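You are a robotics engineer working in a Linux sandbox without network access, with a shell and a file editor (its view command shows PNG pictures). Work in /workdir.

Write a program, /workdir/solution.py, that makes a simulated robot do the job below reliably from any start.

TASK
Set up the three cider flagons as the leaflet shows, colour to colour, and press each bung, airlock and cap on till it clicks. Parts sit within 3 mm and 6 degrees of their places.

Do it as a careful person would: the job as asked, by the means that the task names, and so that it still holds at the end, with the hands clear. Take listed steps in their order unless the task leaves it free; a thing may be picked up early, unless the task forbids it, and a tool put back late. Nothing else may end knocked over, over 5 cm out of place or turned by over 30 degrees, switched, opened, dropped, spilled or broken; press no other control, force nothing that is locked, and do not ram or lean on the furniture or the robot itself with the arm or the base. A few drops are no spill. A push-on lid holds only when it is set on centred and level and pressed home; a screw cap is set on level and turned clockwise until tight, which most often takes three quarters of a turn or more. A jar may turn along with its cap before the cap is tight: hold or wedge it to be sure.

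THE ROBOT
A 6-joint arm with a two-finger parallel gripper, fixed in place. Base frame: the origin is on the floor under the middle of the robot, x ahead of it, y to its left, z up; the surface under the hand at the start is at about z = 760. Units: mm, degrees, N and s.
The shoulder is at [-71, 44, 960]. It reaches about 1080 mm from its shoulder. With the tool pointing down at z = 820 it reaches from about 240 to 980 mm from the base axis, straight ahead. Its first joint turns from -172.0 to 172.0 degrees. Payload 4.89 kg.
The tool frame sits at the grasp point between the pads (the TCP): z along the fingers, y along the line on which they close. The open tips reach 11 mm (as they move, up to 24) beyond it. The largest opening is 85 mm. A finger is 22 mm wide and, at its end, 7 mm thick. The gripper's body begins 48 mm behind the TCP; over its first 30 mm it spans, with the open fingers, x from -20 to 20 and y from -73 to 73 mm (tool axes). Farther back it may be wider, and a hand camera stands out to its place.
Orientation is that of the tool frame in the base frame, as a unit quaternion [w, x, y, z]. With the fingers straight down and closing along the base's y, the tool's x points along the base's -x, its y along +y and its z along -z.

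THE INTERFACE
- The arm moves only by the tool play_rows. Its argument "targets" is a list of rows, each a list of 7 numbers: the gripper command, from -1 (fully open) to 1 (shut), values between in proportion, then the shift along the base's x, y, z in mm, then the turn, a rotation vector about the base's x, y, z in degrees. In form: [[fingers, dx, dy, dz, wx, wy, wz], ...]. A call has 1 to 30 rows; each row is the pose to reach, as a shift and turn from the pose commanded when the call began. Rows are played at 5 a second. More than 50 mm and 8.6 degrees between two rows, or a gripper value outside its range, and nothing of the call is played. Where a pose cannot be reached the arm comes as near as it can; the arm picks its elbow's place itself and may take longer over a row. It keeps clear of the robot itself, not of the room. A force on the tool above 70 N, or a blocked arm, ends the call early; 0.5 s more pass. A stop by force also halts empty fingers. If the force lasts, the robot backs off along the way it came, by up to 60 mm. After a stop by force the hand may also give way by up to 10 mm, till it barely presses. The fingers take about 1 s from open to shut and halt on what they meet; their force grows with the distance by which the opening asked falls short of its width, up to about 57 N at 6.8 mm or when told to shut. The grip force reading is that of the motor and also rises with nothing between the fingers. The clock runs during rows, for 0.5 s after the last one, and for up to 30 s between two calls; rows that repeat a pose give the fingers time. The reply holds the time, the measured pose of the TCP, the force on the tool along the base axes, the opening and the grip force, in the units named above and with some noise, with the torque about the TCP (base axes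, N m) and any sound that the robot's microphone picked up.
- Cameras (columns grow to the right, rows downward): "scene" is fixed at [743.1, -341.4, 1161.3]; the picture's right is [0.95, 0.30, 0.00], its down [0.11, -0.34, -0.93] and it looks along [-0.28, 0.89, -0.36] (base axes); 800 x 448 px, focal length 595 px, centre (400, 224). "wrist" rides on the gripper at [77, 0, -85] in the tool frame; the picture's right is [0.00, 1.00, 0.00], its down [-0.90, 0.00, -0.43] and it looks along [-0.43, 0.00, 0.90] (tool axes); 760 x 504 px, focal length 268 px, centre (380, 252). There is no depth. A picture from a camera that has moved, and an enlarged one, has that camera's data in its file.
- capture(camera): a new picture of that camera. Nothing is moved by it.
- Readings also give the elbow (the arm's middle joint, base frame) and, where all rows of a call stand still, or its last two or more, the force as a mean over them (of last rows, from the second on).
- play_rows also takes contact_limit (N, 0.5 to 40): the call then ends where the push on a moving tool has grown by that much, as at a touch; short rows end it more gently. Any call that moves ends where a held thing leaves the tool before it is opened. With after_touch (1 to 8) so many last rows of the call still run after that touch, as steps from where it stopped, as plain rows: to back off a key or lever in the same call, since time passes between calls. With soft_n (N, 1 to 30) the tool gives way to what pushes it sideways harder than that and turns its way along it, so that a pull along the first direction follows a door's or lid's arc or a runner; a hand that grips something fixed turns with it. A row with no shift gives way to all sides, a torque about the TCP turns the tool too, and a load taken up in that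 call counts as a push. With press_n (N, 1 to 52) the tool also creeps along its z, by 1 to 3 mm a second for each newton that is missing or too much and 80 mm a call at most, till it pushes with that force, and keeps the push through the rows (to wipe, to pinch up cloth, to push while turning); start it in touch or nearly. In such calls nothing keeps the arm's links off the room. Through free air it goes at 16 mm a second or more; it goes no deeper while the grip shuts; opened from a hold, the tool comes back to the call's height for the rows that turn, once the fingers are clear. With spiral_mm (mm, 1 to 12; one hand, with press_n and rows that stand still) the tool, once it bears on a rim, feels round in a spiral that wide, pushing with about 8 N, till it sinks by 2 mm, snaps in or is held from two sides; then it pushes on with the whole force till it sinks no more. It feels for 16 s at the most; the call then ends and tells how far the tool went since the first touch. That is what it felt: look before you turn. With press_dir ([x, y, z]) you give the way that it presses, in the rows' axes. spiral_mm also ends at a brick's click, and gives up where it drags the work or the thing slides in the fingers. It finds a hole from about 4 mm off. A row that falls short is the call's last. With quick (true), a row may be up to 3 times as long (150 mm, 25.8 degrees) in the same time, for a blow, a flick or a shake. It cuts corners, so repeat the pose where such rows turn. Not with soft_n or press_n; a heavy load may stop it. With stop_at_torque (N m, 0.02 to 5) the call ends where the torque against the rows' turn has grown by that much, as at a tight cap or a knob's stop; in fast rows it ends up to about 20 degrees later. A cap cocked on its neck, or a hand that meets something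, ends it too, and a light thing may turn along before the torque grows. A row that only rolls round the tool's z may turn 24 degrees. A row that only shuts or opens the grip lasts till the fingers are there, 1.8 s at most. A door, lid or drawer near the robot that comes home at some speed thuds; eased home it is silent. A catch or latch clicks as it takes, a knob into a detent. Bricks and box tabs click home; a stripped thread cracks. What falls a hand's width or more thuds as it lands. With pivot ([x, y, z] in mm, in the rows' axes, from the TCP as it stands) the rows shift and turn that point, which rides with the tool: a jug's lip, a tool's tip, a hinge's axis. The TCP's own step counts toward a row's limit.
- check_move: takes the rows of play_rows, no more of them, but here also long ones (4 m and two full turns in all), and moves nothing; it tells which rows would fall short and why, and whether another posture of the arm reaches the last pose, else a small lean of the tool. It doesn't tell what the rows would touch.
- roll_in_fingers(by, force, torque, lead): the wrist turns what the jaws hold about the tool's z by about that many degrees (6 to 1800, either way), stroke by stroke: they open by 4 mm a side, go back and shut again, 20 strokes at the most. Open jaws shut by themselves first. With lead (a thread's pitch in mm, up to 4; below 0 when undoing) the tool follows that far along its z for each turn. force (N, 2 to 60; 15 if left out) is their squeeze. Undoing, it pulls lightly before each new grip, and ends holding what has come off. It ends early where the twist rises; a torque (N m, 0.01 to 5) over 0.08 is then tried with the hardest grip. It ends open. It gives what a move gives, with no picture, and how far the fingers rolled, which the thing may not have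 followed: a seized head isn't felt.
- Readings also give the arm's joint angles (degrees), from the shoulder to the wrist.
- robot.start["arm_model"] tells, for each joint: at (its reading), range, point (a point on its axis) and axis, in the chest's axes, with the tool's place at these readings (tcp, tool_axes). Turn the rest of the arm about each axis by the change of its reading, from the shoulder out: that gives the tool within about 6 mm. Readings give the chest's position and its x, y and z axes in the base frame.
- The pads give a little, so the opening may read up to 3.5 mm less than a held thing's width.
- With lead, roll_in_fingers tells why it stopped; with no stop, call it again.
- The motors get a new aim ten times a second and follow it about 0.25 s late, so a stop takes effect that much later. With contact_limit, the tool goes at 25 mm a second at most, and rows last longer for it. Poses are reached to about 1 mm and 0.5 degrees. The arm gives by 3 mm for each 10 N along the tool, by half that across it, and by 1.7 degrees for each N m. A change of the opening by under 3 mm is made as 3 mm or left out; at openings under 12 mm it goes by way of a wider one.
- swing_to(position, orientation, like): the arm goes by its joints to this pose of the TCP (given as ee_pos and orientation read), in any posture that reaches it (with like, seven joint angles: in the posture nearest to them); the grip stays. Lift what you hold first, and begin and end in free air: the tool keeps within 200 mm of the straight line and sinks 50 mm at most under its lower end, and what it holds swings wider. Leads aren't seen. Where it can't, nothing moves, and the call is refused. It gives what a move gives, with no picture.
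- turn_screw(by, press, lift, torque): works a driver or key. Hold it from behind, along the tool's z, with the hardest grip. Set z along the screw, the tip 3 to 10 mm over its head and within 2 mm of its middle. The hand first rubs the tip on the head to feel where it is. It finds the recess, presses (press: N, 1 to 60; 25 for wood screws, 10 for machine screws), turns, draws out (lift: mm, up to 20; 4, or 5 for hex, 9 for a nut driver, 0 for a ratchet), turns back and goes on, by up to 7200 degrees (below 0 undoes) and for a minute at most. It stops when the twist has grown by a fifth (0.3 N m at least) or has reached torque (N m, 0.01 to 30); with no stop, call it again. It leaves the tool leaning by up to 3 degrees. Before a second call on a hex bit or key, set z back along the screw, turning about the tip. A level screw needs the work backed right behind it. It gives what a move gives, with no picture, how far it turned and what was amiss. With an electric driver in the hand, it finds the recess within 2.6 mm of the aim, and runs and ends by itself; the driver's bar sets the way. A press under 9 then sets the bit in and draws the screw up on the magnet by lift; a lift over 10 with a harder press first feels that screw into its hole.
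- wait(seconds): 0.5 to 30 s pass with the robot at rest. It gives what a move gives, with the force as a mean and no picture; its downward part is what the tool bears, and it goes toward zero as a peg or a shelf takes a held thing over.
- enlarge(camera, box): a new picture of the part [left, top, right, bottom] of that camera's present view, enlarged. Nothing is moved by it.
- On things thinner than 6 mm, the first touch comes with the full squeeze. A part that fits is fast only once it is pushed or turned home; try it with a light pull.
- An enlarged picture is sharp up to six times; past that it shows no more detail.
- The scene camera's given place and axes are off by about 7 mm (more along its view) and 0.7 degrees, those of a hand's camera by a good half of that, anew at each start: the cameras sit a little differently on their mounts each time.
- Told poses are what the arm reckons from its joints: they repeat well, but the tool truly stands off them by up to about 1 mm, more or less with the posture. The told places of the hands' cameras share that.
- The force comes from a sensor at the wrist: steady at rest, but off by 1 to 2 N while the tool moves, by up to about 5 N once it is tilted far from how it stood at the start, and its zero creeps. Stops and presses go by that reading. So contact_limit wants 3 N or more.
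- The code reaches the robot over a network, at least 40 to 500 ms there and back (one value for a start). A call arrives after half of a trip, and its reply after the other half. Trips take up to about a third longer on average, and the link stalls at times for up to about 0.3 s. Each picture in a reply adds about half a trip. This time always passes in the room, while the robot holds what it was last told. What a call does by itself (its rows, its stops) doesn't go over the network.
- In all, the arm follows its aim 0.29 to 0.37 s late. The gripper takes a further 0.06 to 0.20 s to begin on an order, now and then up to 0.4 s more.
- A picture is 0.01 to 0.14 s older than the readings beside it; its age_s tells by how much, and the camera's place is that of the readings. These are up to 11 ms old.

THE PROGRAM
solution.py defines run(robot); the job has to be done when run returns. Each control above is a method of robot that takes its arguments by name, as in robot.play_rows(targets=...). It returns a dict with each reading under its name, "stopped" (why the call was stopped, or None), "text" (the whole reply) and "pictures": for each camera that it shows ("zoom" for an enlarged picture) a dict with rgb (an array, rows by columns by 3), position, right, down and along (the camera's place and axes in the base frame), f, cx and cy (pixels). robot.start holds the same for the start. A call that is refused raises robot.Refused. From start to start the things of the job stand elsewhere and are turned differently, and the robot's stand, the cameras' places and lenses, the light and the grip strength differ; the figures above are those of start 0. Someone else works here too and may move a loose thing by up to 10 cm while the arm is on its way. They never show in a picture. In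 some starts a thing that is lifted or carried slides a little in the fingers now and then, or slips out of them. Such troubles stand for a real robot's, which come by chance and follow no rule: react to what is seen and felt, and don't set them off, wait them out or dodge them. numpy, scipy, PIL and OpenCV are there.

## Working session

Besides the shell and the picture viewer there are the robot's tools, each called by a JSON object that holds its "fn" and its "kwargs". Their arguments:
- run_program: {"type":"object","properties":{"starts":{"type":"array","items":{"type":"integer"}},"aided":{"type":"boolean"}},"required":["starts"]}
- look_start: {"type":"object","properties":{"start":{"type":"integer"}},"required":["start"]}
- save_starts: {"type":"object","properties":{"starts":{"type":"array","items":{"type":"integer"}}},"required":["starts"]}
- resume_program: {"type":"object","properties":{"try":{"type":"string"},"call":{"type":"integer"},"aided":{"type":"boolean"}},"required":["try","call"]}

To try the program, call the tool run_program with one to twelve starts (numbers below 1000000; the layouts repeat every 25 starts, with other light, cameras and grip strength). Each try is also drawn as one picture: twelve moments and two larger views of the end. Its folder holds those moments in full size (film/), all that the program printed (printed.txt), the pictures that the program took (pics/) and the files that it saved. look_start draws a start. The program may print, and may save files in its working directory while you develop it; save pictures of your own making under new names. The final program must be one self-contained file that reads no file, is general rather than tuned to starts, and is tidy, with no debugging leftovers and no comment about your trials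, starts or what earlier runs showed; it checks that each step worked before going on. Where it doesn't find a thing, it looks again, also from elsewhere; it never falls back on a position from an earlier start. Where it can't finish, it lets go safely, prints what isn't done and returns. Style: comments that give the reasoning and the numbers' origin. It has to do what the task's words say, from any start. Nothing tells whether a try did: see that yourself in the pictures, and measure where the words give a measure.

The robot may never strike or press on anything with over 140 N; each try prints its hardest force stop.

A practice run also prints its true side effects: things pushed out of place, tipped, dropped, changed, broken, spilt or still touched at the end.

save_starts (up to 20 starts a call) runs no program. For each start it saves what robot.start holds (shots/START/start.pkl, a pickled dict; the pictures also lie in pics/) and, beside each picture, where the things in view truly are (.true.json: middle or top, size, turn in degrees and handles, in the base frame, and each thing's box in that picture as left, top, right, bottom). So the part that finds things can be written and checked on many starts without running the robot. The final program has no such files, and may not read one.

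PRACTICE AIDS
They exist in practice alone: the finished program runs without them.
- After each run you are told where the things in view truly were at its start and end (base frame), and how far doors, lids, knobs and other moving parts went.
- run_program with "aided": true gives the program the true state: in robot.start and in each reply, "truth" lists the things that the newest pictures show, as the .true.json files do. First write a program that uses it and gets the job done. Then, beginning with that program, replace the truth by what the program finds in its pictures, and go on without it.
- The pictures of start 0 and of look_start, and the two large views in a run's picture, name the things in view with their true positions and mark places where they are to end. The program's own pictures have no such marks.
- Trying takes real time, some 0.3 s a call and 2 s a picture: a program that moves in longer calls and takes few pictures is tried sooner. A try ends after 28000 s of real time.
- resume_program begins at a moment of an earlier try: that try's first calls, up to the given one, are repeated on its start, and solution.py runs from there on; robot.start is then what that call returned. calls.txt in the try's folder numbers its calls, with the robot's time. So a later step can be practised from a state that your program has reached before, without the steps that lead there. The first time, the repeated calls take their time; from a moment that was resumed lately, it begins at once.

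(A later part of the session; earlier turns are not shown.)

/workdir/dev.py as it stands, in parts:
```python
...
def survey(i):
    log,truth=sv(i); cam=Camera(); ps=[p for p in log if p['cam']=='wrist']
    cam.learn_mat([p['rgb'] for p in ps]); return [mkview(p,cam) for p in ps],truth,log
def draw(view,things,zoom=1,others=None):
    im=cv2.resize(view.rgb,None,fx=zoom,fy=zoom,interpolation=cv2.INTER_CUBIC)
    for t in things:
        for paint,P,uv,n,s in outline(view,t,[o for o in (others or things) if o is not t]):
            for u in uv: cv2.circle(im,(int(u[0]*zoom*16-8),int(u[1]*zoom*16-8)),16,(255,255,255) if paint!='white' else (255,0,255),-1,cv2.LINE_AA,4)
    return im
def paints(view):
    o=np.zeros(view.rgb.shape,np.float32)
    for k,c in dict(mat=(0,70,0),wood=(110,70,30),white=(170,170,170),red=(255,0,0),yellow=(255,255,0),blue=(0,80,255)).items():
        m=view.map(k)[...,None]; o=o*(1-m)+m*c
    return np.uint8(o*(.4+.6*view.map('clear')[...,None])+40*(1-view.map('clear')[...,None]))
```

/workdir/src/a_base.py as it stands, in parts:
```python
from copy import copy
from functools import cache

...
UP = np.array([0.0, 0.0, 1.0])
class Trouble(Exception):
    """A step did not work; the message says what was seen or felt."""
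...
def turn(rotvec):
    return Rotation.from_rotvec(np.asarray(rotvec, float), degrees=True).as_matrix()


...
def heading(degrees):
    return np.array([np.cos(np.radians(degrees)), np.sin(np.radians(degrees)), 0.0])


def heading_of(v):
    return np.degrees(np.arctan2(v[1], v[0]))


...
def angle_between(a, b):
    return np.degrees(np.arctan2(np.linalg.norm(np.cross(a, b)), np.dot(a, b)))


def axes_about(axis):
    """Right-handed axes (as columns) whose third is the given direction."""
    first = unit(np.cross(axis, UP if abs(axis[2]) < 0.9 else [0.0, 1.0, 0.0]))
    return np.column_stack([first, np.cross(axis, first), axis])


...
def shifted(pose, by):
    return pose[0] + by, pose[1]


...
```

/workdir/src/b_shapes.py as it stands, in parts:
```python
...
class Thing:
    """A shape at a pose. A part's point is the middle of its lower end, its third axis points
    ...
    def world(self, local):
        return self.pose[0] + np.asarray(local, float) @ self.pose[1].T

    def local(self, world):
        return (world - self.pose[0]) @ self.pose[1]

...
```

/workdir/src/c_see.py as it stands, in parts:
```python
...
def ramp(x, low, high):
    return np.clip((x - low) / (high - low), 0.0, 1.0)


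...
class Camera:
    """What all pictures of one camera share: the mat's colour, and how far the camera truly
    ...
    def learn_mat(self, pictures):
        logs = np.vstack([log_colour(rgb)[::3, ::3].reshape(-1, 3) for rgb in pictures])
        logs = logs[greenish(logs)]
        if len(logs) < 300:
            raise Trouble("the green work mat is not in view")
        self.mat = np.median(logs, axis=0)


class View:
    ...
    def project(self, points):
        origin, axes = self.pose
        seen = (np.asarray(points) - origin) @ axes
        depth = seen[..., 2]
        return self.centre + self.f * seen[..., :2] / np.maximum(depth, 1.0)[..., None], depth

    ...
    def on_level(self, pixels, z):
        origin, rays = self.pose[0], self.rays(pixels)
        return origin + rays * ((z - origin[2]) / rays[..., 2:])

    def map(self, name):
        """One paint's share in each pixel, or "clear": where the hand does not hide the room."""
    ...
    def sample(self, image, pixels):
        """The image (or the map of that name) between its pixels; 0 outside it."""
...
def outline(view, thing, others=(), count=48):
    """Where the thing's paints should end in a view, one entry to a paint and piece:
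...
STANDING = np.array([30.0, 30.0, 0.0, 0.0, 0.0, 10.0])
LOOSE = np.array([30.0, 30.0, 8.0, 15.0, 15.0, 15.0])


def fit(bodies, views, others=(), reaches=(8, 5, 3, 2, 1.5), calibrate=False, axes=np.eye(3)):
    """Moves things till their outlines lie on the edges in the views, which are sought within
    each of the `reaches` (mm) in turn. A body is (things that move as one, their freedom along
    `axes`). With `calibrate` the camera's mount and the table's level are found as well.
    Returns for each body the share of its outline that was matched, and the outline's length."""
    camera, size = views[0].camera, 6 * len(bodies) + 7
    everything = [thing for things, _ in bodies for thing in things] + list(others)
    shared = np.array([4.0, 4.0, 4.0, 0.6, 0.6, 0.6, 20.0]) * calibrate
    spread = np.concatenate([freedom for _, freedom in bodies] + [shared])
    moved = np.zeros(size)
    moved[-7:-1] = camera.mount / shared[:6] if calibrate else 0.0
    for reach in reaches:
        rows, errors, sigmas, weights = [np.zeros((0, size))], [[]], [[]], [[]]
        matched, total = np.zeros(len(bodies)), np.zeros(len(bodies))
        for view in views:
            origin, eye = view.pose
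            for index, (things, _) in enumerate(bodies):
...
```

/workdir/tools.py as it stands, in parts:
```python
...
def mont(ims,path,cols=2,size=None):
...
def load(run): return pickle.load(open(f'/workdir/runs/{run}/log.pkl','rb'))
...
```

View /workdir/v/a.png

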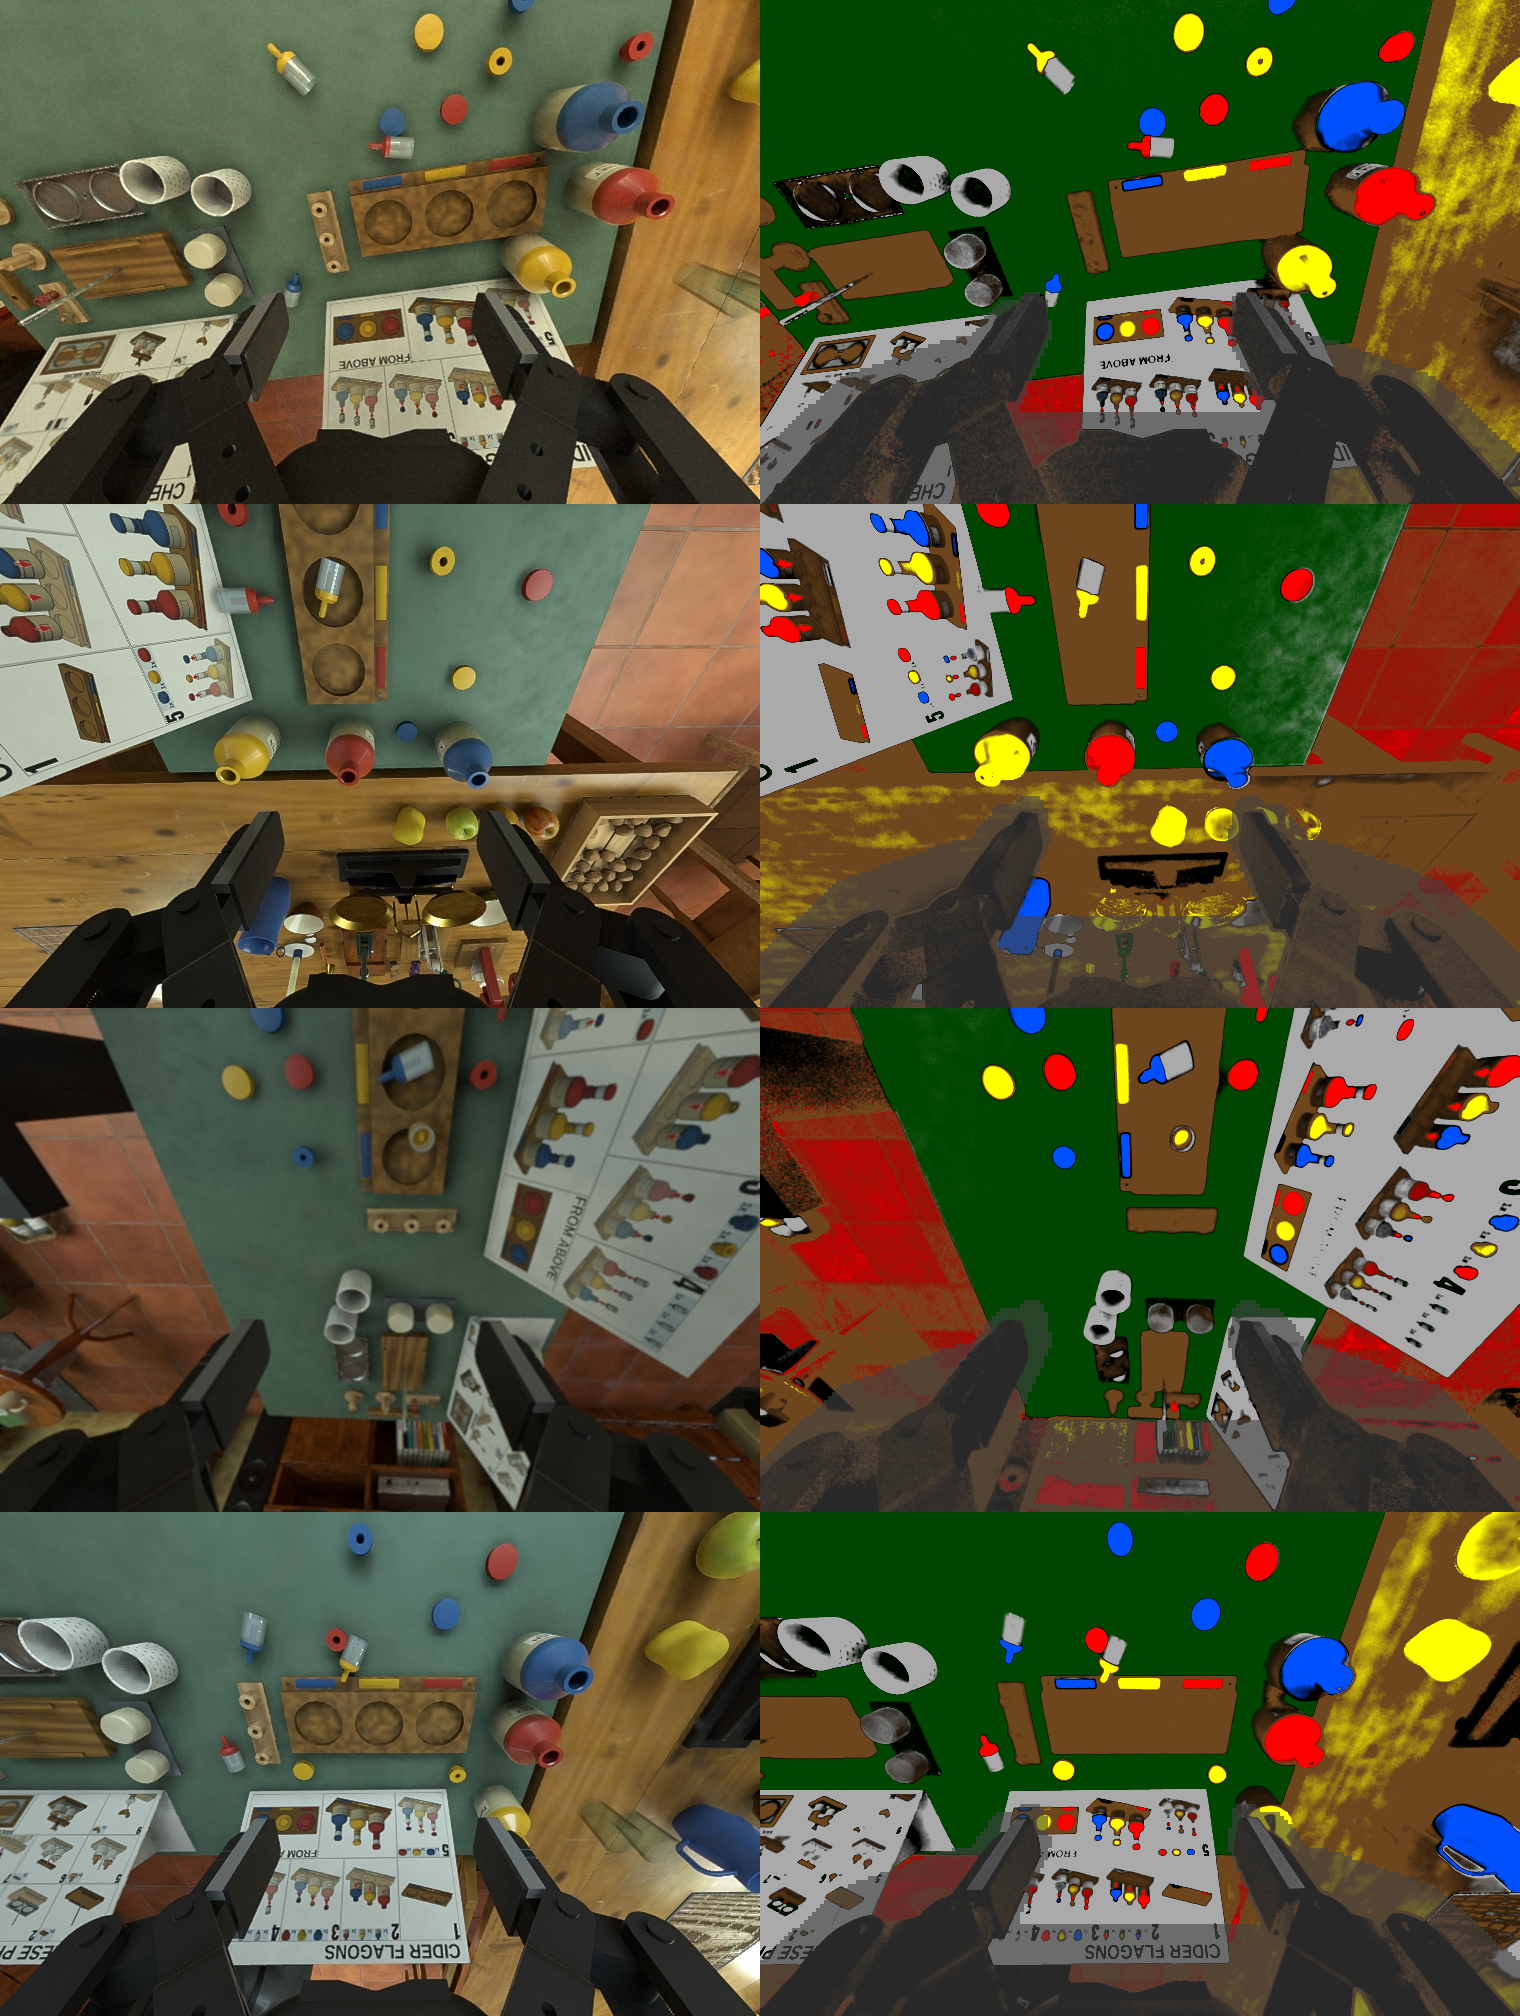

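```bash
cd /workdir; cat > src/d_find.py <<'E'


# ------------------------------------------------------------------------------------------
# Finding things
# ------------------------------------------------------------------------------------------

TABLE_GUESS = 745.0      # a little under the "about 760" of the description; measured once seen


class Plan:
    """A square grid over the table, on which the views are laid as if seen from above."""

    def __init__(self, middle, half, cell):
        self.cell, self.count = cell, 2 * int(half / cell) + 1
        self.corner = np.array(middle[:2]) - cell * (self.count // 2)

    def place(self, rows, columns, z):
        x, y = self.corner[0] + self.cell * columns, self.corner[1] + self.cell * rows
        return np.stack([x, y, np.broadcast_to(z, np.shape(x))], axis=-1)

    def points(self, z):
        return self.place(*np.indices((self.count, self.count)), z)

    def cells(self, points):
        """(column, row) of each point, unrounded."""
        return (points[..., :2] - self.corner) / self.cell

    def paint(self, views, paint, z, without=()):
        """The paint's mean share at the level z, over the views in which each cell is seen."""
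        points, share, seen = self.points(z), 0.0, 0.3
        for view in views:
            pixels, depth = view.project(points)
            clear = view.sample(view.map("clear") * ~silhouettes(view, without), pixels) * (depth > 0)
            share, seen = share + clear * view.sample(paint, pixels), seen + clear
        return np.float32(share / seen)

    def best_place(self, patches, yaws):
        """Where a pattern of patches (map, weight, x range, y range) fits best: score, x, y, yaw."""
        middle, best = self.count // 2, (-np.inf,)
        for yaw in yaws:
            spin = cv2.getRotationMatrix2D((middle, middle), float(yaw), 1.0)
            score = 0.0
            for image, weight, xs, ys in patches:
                box = [max(1, round((high - low) / self.cell)) for low, high in (xs, ys)]
                shift = [[0, 0, np.mean(xs) / self.cell], [0, 0, np.mean(ys) / self.cell]]
                score = score + weight * cv2.blur(cv2.warpAffine(image, spin - shift, image.shape), box)
            row, column = np.unravel_index(np.argmax(score), score.shape)
            if score[row, column] > best[0]:
                column_row = cv2.invertAffineTransform(spin) @ [column, row, 1]
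                best = (score[row, column], *(self.corner + self.cell * column_row), yaw)
        return best


def silhouettes(view, things, rim=2):
    """The pixels that the things cover, with a rim of so many more."""
    mask = np.zeros(view.rgb.shape[:2], np.uint8)
    for thing in things:
        for piece in thing.pieces:
            pixels, depth = view.project(thing.world(piece.points))
            if depth.max() > 20:
                corners = np.int32(np.clip(pixels[depth > 20], -3e4, 3e4))
                cv2.fillConvexPoly(mask, cv2.convexHull(corners), 1)
    return cv2.dilate(mask, np.ones((2 * rim + 1, 2 * rim + 1), np.uint8)) > 0


def frame_of(x0, x1, y0, y1, gap, width):
    """Four strips that frame a rectangle."""
    near, far = gap, gap + width
    return [((x0, x1), (y0 - far, y0 - near)), ((x0, x1), (y1 + near, y1 + far)),
            ((x0 - far, x0 - near), (y0, y1)), ((x1 + near, x1 + far), (y0, y1))]


def mat_outline(mask):
    """The convex outline of the largest patch of a mask, filled: the mat and all that is on it."""
    count, patches, stats, _ = cv2.connectedComponentsWithStats(
        cv2.morphologyEx(np.uint8(mask), cv2.MORPH_OPEN, np.ones((3, 3), np.uint8)))
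    if count < 2:
        raise Trouble("the green work mat is not in view")
    largest = patches == 1 + np.argmax(stats[1:, cv2.CC_STAT_AREA])
    filled = np.zeros(mask.shape, np.uint8)
    return cv2.fillConvexPoly(filled, cv2.convexHull(cv2.findNonZero(np.uint8(largest))), 1) > 0


def places_to_search(view):
    """From the scene picture: the spot with most coloured things, then spots all over the mat."""
    mat = mat_outline(view.map("mat") > 0.5)
    coloured = mat & (np.max([view.map(colour) for colour in COLOURS], axis=0) > 0.8)
    places = []
    for mask in (coloured, mat):
        points = view.on_level(np.argwhere(mask)[:, ::-1], TABLE_GUESS + 15)
        points = points[np.hypot(points[:, 0], points[:, 1]) < 1200]         # the arm's reach
        if mask is coloured and len(points):
            places.append(np.median(points, axis=0))
        for point in points[::97] if mask is mat else ():
            if all(np.linalg.norm(point - place) > 300 for place in places):
                places.append(point)
    return places


def find_tray(views, near):
    """A wooden slab with three coloured labels along one edge. Returns it and them, or None."""
    plan, found = Plan(near, 600, 5), []
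    for level in TABLE_GUESS + np.array([0, -30, 30]):
        wood = plan.paint(views, "wood", level + 15)
        coloured = sum(plan.paint(views, colour, level + 6) for colour in COLOURS)
        patches = [(wood, 1.0, (-160, 160), (-55, 55))]
        patches += [(wood, -0.25, *strip) for strip in frame_of(-164, 164, -84, 58, 8, 15)]
        patches += [(coloured, 0.4, (x - 30, x + 30), (-79, -63)) for x in WELL_PITCH * np.arange(-1, 2)]
        found.append((*plan.best_place(patches, range(0, 360, 3)), level))
    score, x, y, yaw, level = max(found)
    if score < 1.1:                                    # a bare board scores 1 at the most
        return None
    tray, labels = Thing("tray", None, (np.array([x, y, level]), turn(UP * yaw))), []
    for x in WELL_PITCH * np.arange(-1, 2):
        spots = tray.world([(x + dx, -71 + dy, 6) for dx in range(-30, 31, 6) for dy in (-6, 0, 6)])
        shares = [sum(view.sample(c, view.project(spots)[0]).mean() for view in views) for c in COLOURS]
        labels.append((shares, (tray.world([x, -71, 6]), tray.pose[1])))
    order = max(permutations(range(3)), key=lambda o: sum(l[0][i] for l, i in zip(labels, o)))
    return [tray] + [Thing("label", COLOURS[i], pose) for (_, pose), i in zip(labels, order)]


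def find_stand(views, tray, others):
    """The small wooden stand for the airlocks, which is only in the way."""
    level = tray.pose[0][2]
    plan = Plan(tray.pose[0], 420, 4)
    wood = plan.paint(views, "wood", level + 8, without=[tray, *others])
    patches = [(wood, 1.0, (-20, 20), (-78, 78))]
    patches += [(wood, -0.4, *strip) for strip in frame_of(-22, 22, -80, 80, 8, 12)]
    score, x, y, yaw = plan.best_place(patches, range(0, 180, 3))
    return Thing("stand", None, (np.array([x, y, level]), turn(UP * yaw))) if score > 0.4 else None


def find_leaflet(views, tray):
    """The white board nearest to the tray, by its foot line on the mat."""
    level = tray.pose[0][2]
    plan = Plan(tray.pose[0], 480, 5)
    white, mat = plan.paint(views, "white", level + 3), plan.paint(views, "mat", level + 3)
    far = np.float32(np.linalg.norm(plan.points(level) - tray.pose[0], axis=2) / 1000)
    patches = [(white, 1.0, (-205, 205), (0, 20)), (mat, 0.6, (-205, 205), (-20, 0)),
               (mat, -1.0, (-205, 205), (5, 60)), (far, -1.0, (0, 5), (0, 5)),
               (white, -0.3, (-230, -210), (0, 20)), (white, -0.3, (210, 230), (0, 20))]
    score, x, y, yaw = plan.best_place(patches, range(0, 360, 2))
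    return Thing("leaflet", None, (np.array([x, y, level]), turn(UP * yaw))) if score > 0.4 else None


# The height along each part of the middle of its colour.
COLOUR_MIDDLE = {"flagon": 95.0, "bung": 16.0, "airlock": 26.0, "cap": 6.5}


def resting_ways(kind):
    """The ways in which a part can rest: (axis, height of its colour's middle, handicap).
    The unusual ways have a handicap, so that they win only where they clearly fit better."""
    middle, airlock = COLOUR_MIDDLE[kind], kind == "airlock"
    ways = [(UP, middle, 0.0)]
    if kind in ("bung", "airlock"):
        ways.append((-UP, LENGTH[kind] - middle, 0.03 if airlock else 0.08))
    step = 20 if airlock else 45
    return ways + [(heading(a), RADIUS[kind], 0.0 if airlock else 0.1) for a in range(0, 360, step)]


def support(thing, views, others, shifts=np.zeros((1, 3))):
    """How well the views bear the thing out, from 0 to 1, for each shift: its colour should be
    there just inside its outline and gone just outside, and an airlock's clear cup looks pale."""
    agreed, count, pale, looks = np.zeros(len(shifts)), 8.0, np.zeros(len(shifts)), 1e-6
    for view in views:
        moves = view.project(thing.middle + shifts)[0] - view.project(thing.middle)[0]
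        for paint, _, pixels, normals, scale in outline(view, thing, others, count=24):
            across = normals * np.maximum(2.0 / scale, 1.3)[:, None]
            spots = pixels + moves[:, None]
            agreed += np.sum(view.sample(paint, spots - across) * (1 - view.sample(paint, spots + across)),
                             axis=1)
            count += len(pixels)
        if thing.kind == "airlock":
            cup = thing.world([(x, y, 58) for x, y in ((9, 9), (9, -9), (-9, 9), (-9, -9))])
            pixels = view.project(cup)[0]
            pale += view.sample("white", pixels + moves[:, None]).sum(axis=1)
            looks += view.sample("clear", pixels).sum()
    return agreed / count * (0.7 + 0.3 * ramp(pale / looks, 0.0, 0.5) if thing.kind == "airlock" else 1.0)


def find_parts(colour, kinds, views, plan, on_mat, level, others):
    """The parts of those kinds in one colour, as far as they are seen: {kind: thing}.
    Every spot where the views agree on the colour is tried with every kind in every way."""
    heights = (45, 95) if "flagon" in kinds else (14, 26, 40)
    solid = [thing for thing in others if thing.kind in ("leaflet", "label") or thing.colour == colour]
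    share = np.max([plan.paint(views, colour, level + z, without=solid) for z in heights], axis=0)
    share = cv2.GaussianBlur(share, (0, 0), (20 if "flagon" in kinds else 6) / plan.cell) * on_mat
    peaks = np.argwhere((share > 0.2) & (share == ndimage.maximum_filter(share, 7)))
    peaks = sorted(peaks, key=lambda peak: -share[tuple(peak)])[:2 + 2 * len(kinds)]
    span = np.arange(-9, 10, 3) * (2 if "flagon" in kinds else 1)
    shifts = np.array([(x, y, z) for x in span for y in span for z in (0, 6, 13, 20, 30)], float)
    choices = {}
    for kind in kinds:
        tried = []
        for peak in peaks:
            guesses = []
            for axis, height, handicap in resting_ways(kind):
                point = plan.place(*peak, level + height) - COLOUR_MIDDLE[kind] * axis
                thing = Thing(kind, colour, (point, axes_about(axis)))
                scores = support(thing, views, others, shifts) - handicap
                guesses.append((scores.max(), handicap, shifted(thing.pose, shifts[scores.argmax()])))
            tried += sorted(guesses, key=lambda guess: -guess[0])[:2]
        choices[kind] = [(0.45, None)]                 # under this score a part counts as not seen
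        for _, handicap, pose in sorted(tried, key=lambda guess: -guess[0])[:5]:
            thing = Thing(kind, colour, pose)
            fit([([thing], LOOSE / 2)], views, others, reaches=(5, 3, 2))
            choices[kind].append((support(thing, views, others)[0] - handicap, thing))

    def worth(choice):
        spots = [thing.world(UP * COLOUR_MIDDLE[thing.kind]) for _, thing in choice if thing]
        apart = all(np.linalg.norm(a - b) > 20 for a, b in combinations(spots, 2))
        return sum(score for score, _ in choice) if apart else -np.inf

    best = max(product(*choices.values()), key=worth)
    if DEBUG: DEBUG.append([(t.kind,round(s,2),sorted([round(s2,2) for s2,t2 in choices[t.kind] if t2 and np.linalg.norm(t2.middle-t.middle)>15])[-1:]) for s,t in best if t])
    return {thing.kind: thing for _, thing in best if thing}
E
sed -i 's/^from functools import cache$/from functools import cache\nfrom itertools import combinations, permutations, product/' src/a_base.py
cat >> dev.py <<'E'
DEBUG=[0]
def tmatch(thing,truth):
    nm={'flagon':'stoneware flagon','cap':'dust cap','stand':'airlock stand'}.get(thing.kind,thing.kind)
    ts=[t for t in truth if t['name']==nm]
    if not ts: return None,np.full(3,np.nan)
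    t=min(ts,key=lambda t:np.linalg.norm(t['centre']-thing.middle)); return t,thing.middle-t['centre']
E
cat > t.py <<'E'
from dev import *
ims=[]
for i in range(25):
    vs,truth,log=survey(i); t0=time.time()
    sc=Camera(); sc.learn_mat([log[0]['rgb']]); pl=places_to_search(View(log[0],sc))
    tr=find_tray(vs[:1],pl[0])
    if tr is None: print(i,'no tray',pl[0]); continue
    p0=tr[0].pose[0].copy()
    q=fit([(tr,STANDING)],vs,reaches=(20,12,8,5,3,2,2),calibrate=True)
    lf=find_leaflet(vs,tr[0]); st=find_stand(vs,tr[0],[lf] if lf else [])
    l0=lf.pose[0].copy()
    q2=fit([([t],STANDING) for t in (lf,st) if t],vs,tr,reaches=(15,10,6,4,3))
    lt=[t for t in truth if t['name'].startswith('cider')][0]
    print(i,len(pl),tr[0].local(pl[0]).round(),(p0-tr[0].pose[0]).round(),'z %.1f'%tr[0].pose[0][2],''.join(l.colour[0] for l in tr[1:]),q[0],q2[0],vs[0].camera.mount,'stand',tmatch(st,truth)[1][:2].round(1) if st else None,'leaf',lf.local(l0)[:2].round(),lf.local(np.array(lt['centre']))[:2].round(),'%.1fs'%(time.time()-t0))
    if i in(3,16): ims+=[draw(v,tr+[t for t in (lf,st) if t]) for v in (vs[-4],vs[-2])]
mont(ims,'v/a.png',2)
E
python t.py
```

```text
0 6 [  71. -153.   20.] [-0. -4.  5.] z 739.6 ryb [0.69] [0.22 0.92] [ 1.91  0.72 -2.61 -0.18 -0.18  0.32] stand [ 0.1 -1.3] leaf [-20.  -1.] [-235.  232.] 2.0s
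1 10 [-102.   13.   15.] [-3. -3. -0.] z 745.3 ryb [0.77] [0.47 0.81] [-1.49 -0.08  0.48 -0.44 -0.05 -0.57] stand [ 1.7 -0.5] leaf [7. 4.] [ 2. 98.] 2.0s
2 10 [-82. -94.  19.] [-5. -2.  4.] z 741.3 ryb [0.78] [0.2  0.93] [-0.32  1.65 -5.45 -0.27 -0.59  0.44] stand [-0.1 -0.7] leaf [-53.  -7.] [-246.  234.] 2.0s
3 10 [-68. -32.  17.] [ 0. -3.  2.] z 743.5 ryb [0.78] [0.5  0.94] [ 3.74 -1.87  3.27 -0.32  0.01 -0.05] stand [0.9 0.6] leaf [2. 5.] [ 0. 96.] 2.0s
4 7 [ 100. -151.   22.] [ 1. -1.  7.] z 738.5 ryb [0.79] [0.48 0.91] [-1.72 -0.11 -2.73 -0.2   0.02 -0.19] stand [-0.9 -0.8] leaf [2. 5.] [ 2. 99.] 2.0s
5 11 [-106.  -18.   19.] [ 1. -6.  4.] z 740.9 ryb [0.76] [0.71 0.92] [-0.45  1.37 -1.28 -0.11  0.24  0.12] stand [0.8 0.1] leaf [16.  1.] [-2. 94.] 2.2s
6 12 [-62. -47.  20.] [8. 4. 5.] z 739.7 ryb [0.82] [0.62 0.98] [-0.05 -3.68 -0.9   0.13 -0.07 -0.65] stand [-0.3 -0.5] leaf [1. 5.] [ 2. 99.] 2.1s
7 11 [-126.  -57.   19.] [ 3. -9.  4.] z 740.8 ryb [0.69] [0.61 0.94] [ 3.18 -0.88 -2.33  0.01  0.28  0.33] stand [-0.3 -0.7] leaf [5. 5.] [-0. 98.] 2.0s
8 10 [-32. -89.  19.] [ 4. -9.  4.] z 741.0 ryb [0.79] [0.53 0.98] [ 0.4   0.28 -3.12 -0.26  0.32  0.18] stand [ 0.7 -1.6] leaf [10.  1.] [ 1. 97.] 2.1s
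9 8 [ 56. -44.  17.] [ 6. -3.  2.] z 742.5 ryb [0.79] [0.54 0.94] [ 3.   -1.93  2.12 -0.05  0.06  0.32] stand [-0.2 -0.7] leaf [3. 6.] [  2. 100.] 2.0s
10 7 [103.  20.  15.] [ 3. -2. -0.] z 745.2 ryb [0.79] [0.61 0.89] [ 1.17 -1.47 -0.14 -0.21 -0.04  0.03] stand [0.6 0.2] leaf [1. 6.] [ 2. 98.] 2.0s
11 9 [  60. -106.   19.] [-4. -4.  4.] z 741.0 ryb [0.78] [0.77 0.82] [ 0.9   1.6   0.26 -0.56 -0.45  0.15] stand [0.2 0.3] leaf [-1.  1.] [ 2. 93.] 2.0s
12 7 [ 147. -162.   17.] [-5. -3.  2.] z 742.5 ryb [0.78] [0.52 0.96] [-1.64  2.72 -2.95 -0.38 -0.22 -0.33] stand [-0.2 -0.3] leaf [2. 5.] [  1. 100.] 2.0s
13 9 [-27. -52.  20.] [ 1. -4.  5.] z 740.4 ryb [0.76] [0.56 0.88] [-0.96  0.92 -2.61 -0.42  0.18 -0.03] stand [1.  0.3] leaf [1. 6.] [ 2. 98.] 2.0s
14 5 [  41. -143.   16.] [4. 2. 1.] z 743.6 ryb [0.76] [0.59 0.85] [ 1.   -2.67  1.68  0.2   0.29  0.05] stand [0.9 0.1] leaf [1. 6.] [ 2. 98.] 2.0s
15 11 [-96. -44.  20.] [ 3. -3.  5.] z 740.2 ryb [0.75] [0.5  0.81] [ 3.02 -0.26 -4.28  0.22 -0.06 -0.09] stand [-0.4  1.9] leaf [5. 6.] [ 2. 98.] 2.0s
16 8 [ 92. -70.  19.] [-8. -1.  4.] z 741.4 ryb [0.76] [0.59 0.85] [-1.08  2.39 -2.01 -0.1  -0.46  0.1 ] stand [0.3 0.8] leaf [11.  2.] [ 3. 99.] 2.0s
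17 8 [ 68. -37.  17.] [3. 1. 2.] z 743.4 ryb [0.76] [0.28 0.84] [ 0.37 -2.    1.17 -0.02 -0.05 -0.02] stand [-0.7  0.5] leaf [8. 2.] [-215.  228.] 1.9s
18 8 [105.   9.  17.] [-0. -7.  2.] z 743.0 ryb [0.77] [0.47 0.93] [ 3.34 -1.27  2.74 -0.32 -0.27  0.35] stand [0.4 0.4] leaf [2. 4.] [ 4. 97.] 2.0s
19 10 [  -3. -131.   22.] [  1.   4. -23.] z 738.5 ryb [0.79] [0.13 0.99] [-2.17  0.91 -4.88 -0.06 -0.13 -0.  ] stand [ 1.1 -0.1] leaf [-4. -1.] [-228.  223.] 1.9s
20 7 [-17. -68.  21.] [-7. -5.  6.] z 739.4 ryb [0.78] [0.47 0.97] [-1.27  1.43  0.83 -0.65 -0.09 -0.33] stand [-0.2 -0.9] leaf [4. 3.] [ 1. 99.] 2.0s
21 8 [  89. -164.   18.] [5. 5. 3.] z 742.0 ryb [0.77] [0.68 0.83] [-1.4  -2.17 -3.15  0.33 -0.42  0.04] stand [0.2 0.5] leaf [ 8. -1.] [ 0. 96.] 2.0s
22 8 [126. -83.  18.] [-0. -2.  3.] z 741.9 ryb [0.77] [0.6  0.93] [ 0.55  2.24 -8.32 -0.08 -0.3   0.3 ] stand [0.4 0. ] leaf [7. 2.] [ 1. 99.] 1.9s
23 7 [ 21. -88.  15.] [ 3. -7. -0.] z 745.0 ryb [0.76] [0.66 0.96] [ 1.27 -4.18  5.71 -0.18  0.21 -0.22] stand [-0.1  1.5] leaf [-1.  1.] [ 3. 98.] 2.2s
24 9 [-83.  50.  15.] [-2. -5. -0.] z 745.2 ryb [0.76] [0.55 0.92] [ 2.09  2.51  0.5  -0.49 -0.04 -0.01] stand [-0.9  0.1] leaf [11.  2.] [ 2. 98.] 2.0s
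```

View /workdir/v/a.png

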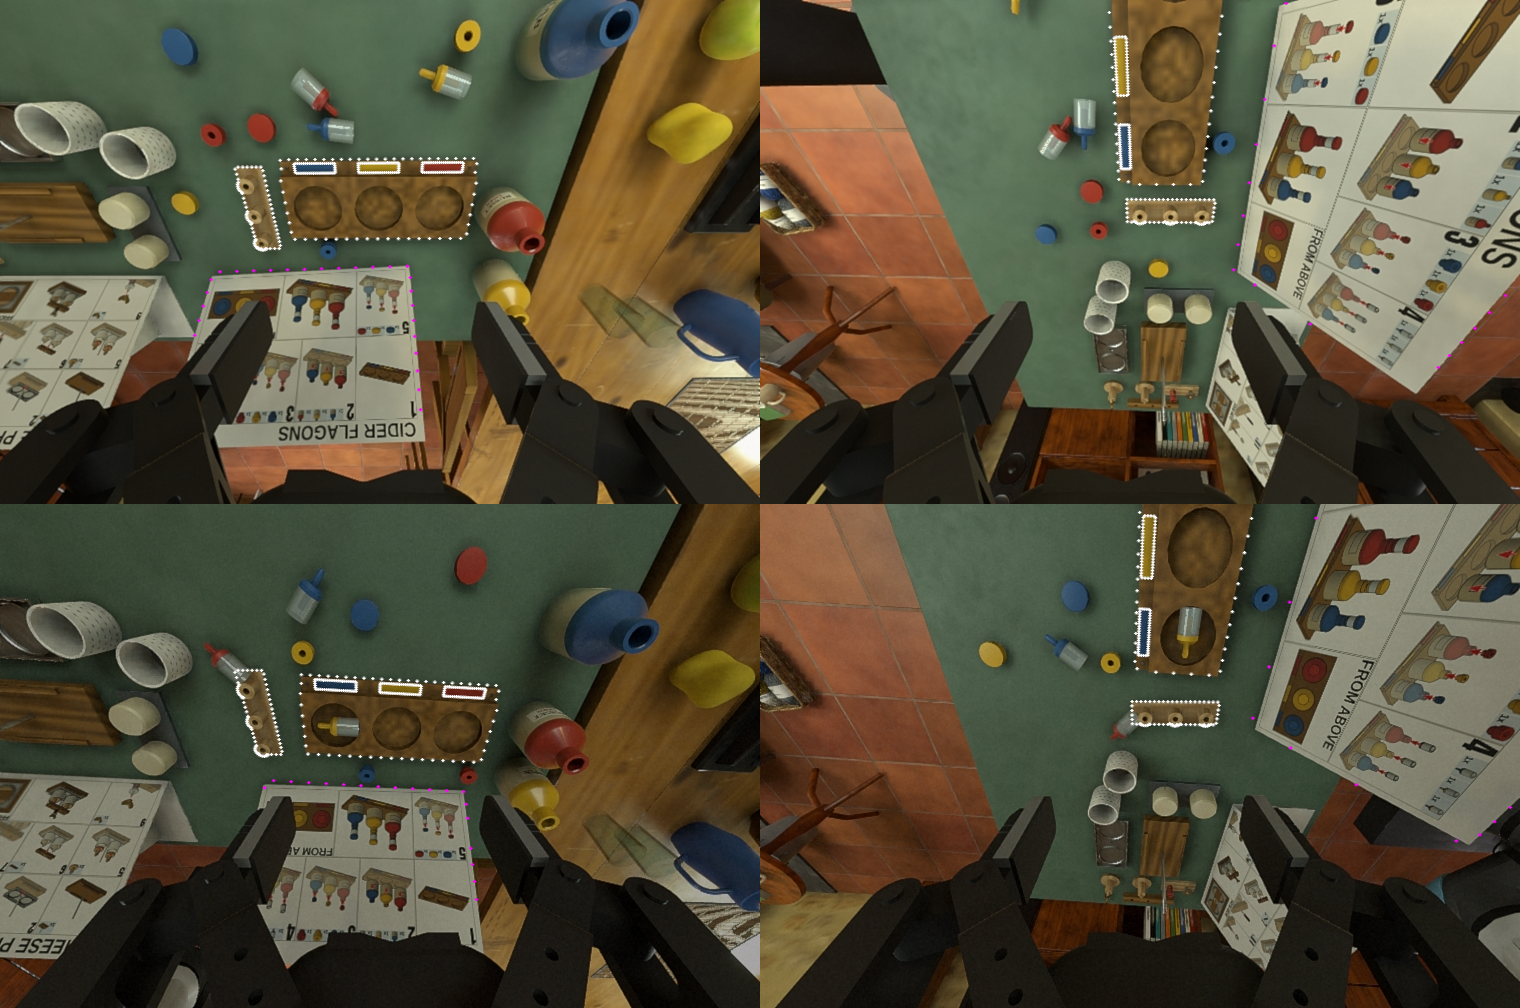

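```bash
cd /workdir; python - <<'E'
import re
s=open('src/d_find.py').read()
s=s.replace('''    """The white board nearest to the tray, by its foot line on the mat."""''','''    """The white board that faces the tray from behind, by its foot line on the mat."""''')
s=s.replace("plan.best_place(patches, range(0, 360, 2))","plan.best_place(patches, heading_of(tray.pose[1][:, 0]) + np.arange(-45, 46, 2))")
open('src/d_find.py','w').write(s)
s=open('src/c_see.py').read()
s=s.replace("    shared = np.array([4.0, 4.0, 4.0, 0.6, 0.6, 0.6, 20.0]) * calibrate\n","    shared = MOUNT_AND_LEVEL * calibrate\n")
s=s.replace("LOOSE = np.array([30.0, 30.0, 8.0, 15.0, 15.0, 15.0])\n","LOOSE = np.array([30.0, 30.0, 8.0, 15.0, 15.0, 15.0])\nMOUNT_AND_LEVEL = np.array([4.0, 4.0, 4.0, 0.4, 0.4, 0.4, 20.0])     # the mount's as described\n")
open('src/c_see.py','w').write(s)
E
cat > t.py <<'E'
from dev import *
import multiprocessing as mp
cv2.setNumThreads(1)
def job(i):
    vs,truth,log=survey(i); t0=time.time()
    sc=Camera(); sc.learn_mat([log[0]['rgb']]); pl=places_to_search(View(log[0],sc))
    tr=find_tray(vs[:1],pl[0])
    fit([(tr,STANDING)],vs,reaches=(20,12,8,5,3,2,2),calibrate=True)
    lf=find_leaflet(vs,tr[0]); st=find_stand(vs,tr[0],[lf] if lf else [])
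    fit([([t],STANDING) for t in (lf,st) if t],vs,tr,reaches=(15,10,6,4,3))
    lv=tr[0].pose[0][2]; plan=Plan(tr[0].pose[0],520,4); on=mat_outline(plan.paint(vs,'mat',lv)>.5)
    others=tr+[lf,st]; parts=[]; del DEBUG[1:]
    for kinds in (KINDS[:1],KINDS[1:]):
        for c in COLOURS: parts+=find_parts(c,kinds,vs,plan,on,lv,others+parts).values()
    err=[np.linalg.norm(tmatch(p,truth)[1]-[0,0,lv-740]) for p in parts]
    sc=[x for d in DEBUG[1:] for x in d]
    print(i,len(parts),'err %.1f'%max(err),parts[int(np.argmax(err))],'low',sorted(sc,key=lambda x:x[1])[0],'tight',min([x for x in sc if x[2]] or [(0,1,[0])],key=lambda x:x[1]-x[2][0]),'tilts',[round(angle_between(p.axis,UP)) for p in parts if p.kind=='airlock'],max(round(angle_between(p.axis,UP)) for p in parts if p.kind!='airlock'),'%.0fs'%(time.time()-t0),flush=True)
    return vs[0].camera.mount,[(t.kind,t.colour,t.pose) for t in others+parts]
np.set_printoptions(legacy='1.25')
with mp.Pool(2) as P: R=P.map(job,range(25),1)
pickle.dump(R,open('found.pkl','wb'))
E
OMP_NUM_THREADS=1 python t.py
```

```text
1 11 err 2.2 blue cap low ('flagon', 0.47, [0.21]) tight ('airlock', 0.52, [0.62]) tilts [91, 89, 90] 7 11s
0 11 err 3.5 red airlock low ('flagon', 0.5, [0.21]) tight ('airlock', 0.72, [0.56]) tilts [94, 88] 8 11s
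3 10 err 2.7 red flagon low ('airlock', 0.58, [0.51]) tight ('airlock', 0.58, [0.51]) tilts [90, 87, 89] 8 10s
2 11 err 2.3 yellow airlock low ('flagon', 0.47, [0.22]) tight ('airlock', 0.52, [0.59]) tilts [86, 92, 83] 11 10s
4 10 err 4.3 red airlock low ('airlock', 0.7, [0.59]) tight ('airlock', 0.73, [0.64]) tilts [87, 88, 92] 8 11s
5 12 err 2.7 red airlock low ('flagon', 0.54, [0.21]) tight ('airlock', 0.58, [0.63]) tilts [96, 88, 91] 8 12s
6 9 err 4.1 red flagon low ('airlock', 0.54, [0.61]) tight ('airlock', 0.54, [0.61]) tilts [88, 89] 4 10s
7 10 err 2.4 yellow bung low ('airlock', 0.51, [0.51]) tight ('airlock', 0.59, [0.65]) tilts [88, 102, 89] 6 9s
8 10 err 3.7 blue airlock low ('flagon', 0.71, [0.23]) tight ('airlock', 0.86, [0.65]) tilts [89, 87, 92] 13 11s
9 11 err 4.4 blue cap low ('flagon', 0.46, [0.15]) tight ('airlock', 0.52, [0.65]) tilts [97, 90, 90] 9 10s
10 11 err 2.3 yellow flagon low ('flagon', 0.55, [0.2]) tight ('airlock', 0.82, [0.6]) tilts [89, 87, 87] 6 10s
11 9 err 4.8 blue cap low ('airlock', 0.58, [0.6]) tight ('airlock', 0.58, [0.6]) tilts [88, 91] 9 11s
12 11 err 2.6 yellow airlock low ('flagon', 0.51, [0.23]) tight ('airlock', 0.63, [0.64]) tilts [94, 96, 91] 9 10s
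13 11 err 2.6 yellow airlock low ('flagon', 0.5, [0.2]) tight ('airlock', 0.58, [0.62]) tilts [95, 92] 7 11s
14 12 err 3.0 blue flagon low ('flagon', 0.46, [0.28]) tight ('airlock', 0.77, [0.61]) tilts [90, 87, 87] 4 9s
15 12 err 3.2 red bung low ('flagon', 0.49, [0.21]) tight ('airlock', 0.5, [0.63]) tilts [89, 92, 87] 10 11s
16 11 err 3.0 yellow cap low ('flagon', 0.46, [0.16]) tight ('airlock', 0.55, [0.62]) tilts [78, 88, 88] 5 11s
17 11 err 2.0 red airlock low ('flagon', 0.5, [0.18]) tight ('airlock', 0.73, [0.65]) tilts [79, 90, 90] 9 10s
18 11 err 3.9 blue flagon low ('flagon', 0.47, [0.3]) tight ('airlock', 0.56, [0.66]) tilts [96, 89, 90] 10 10s
19 10 err 5.1 red flagon low ('airlock', 0.55, [0.56]) tight ('airlock', 0.55, [0.56]) tilts [92, 88, 101] 15 11s
20 11 err 5.0 blue flagon low ('flagon', 0.53, [0.24]) tight ('airlock', 0.55, [0.57]) tilts [98, 92, 89] 9 10s
21 9 err 3.9 blue bung low ('airlock', 0.61, [0.6]) tight ('airlock', 0.61, [0.6]) tilts [90, 92] 6 10s
22 10 err 1.8 red airlock low ('airlock', 0.51, [0.63]) tight ('airlock', 0.51, [0.63]) tilts [91, 91, 88] 7 10s
23 9 err 5.3 blue airlock low ('flagon', 0.65, [0.23]) tight ('airlock', 0.67, [0.55]) tilts [86, 90] 8 12s
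24 12 err 2.5 red cap low ('flagon', 0.45, [0.26]) tight ('airlock', 0.57, [0.64]) tilts [89, 90, 91] 9 10s
```

```bash
cd /workdir; cat >> dev.py <<'E'
def found(i):
    vs,truth,log=survey(i); m,ts=pickle.load(open('/workdir/found.pkl','rb'))[i]; vs[0].camera.mount[:]=m
    return vs,truth,[Thing(*t) for t in ts]
def crop(view,thing,things,half=45,zoom=4,paint=False):
    uv=view.project(thing.middle)[0]; u,v=np.int32(uv)
    im=draw(view,[thing],zoom,things) if not paint else cv2.resize(paints(view),None,fx=zoom,fy=zoom,interpolation=cv2.INTER_CUBIC)
    return cv2.warpAffine(im,np.float32([[1,0,(half-u)*zoom],[0,1,(half-v)*zoom]]),(2*half*zoom,2*half*zoom))
E
cat > t2.py <<'E'
from dev import *
ims=[]
for i in (14,5):
    vs,truth,ts=found(i)
    for t in ts:
        if t.kind=='flagon':
            v=vs[-3] if t.colour!='red' else vs[-4]
            ims+=[crop(v,t,ts,55,3),crop(v,t,ts,55,3,True)]
mont(ims,'v/a.png',4)
E
python t2.py
```

```text
(no output)
```

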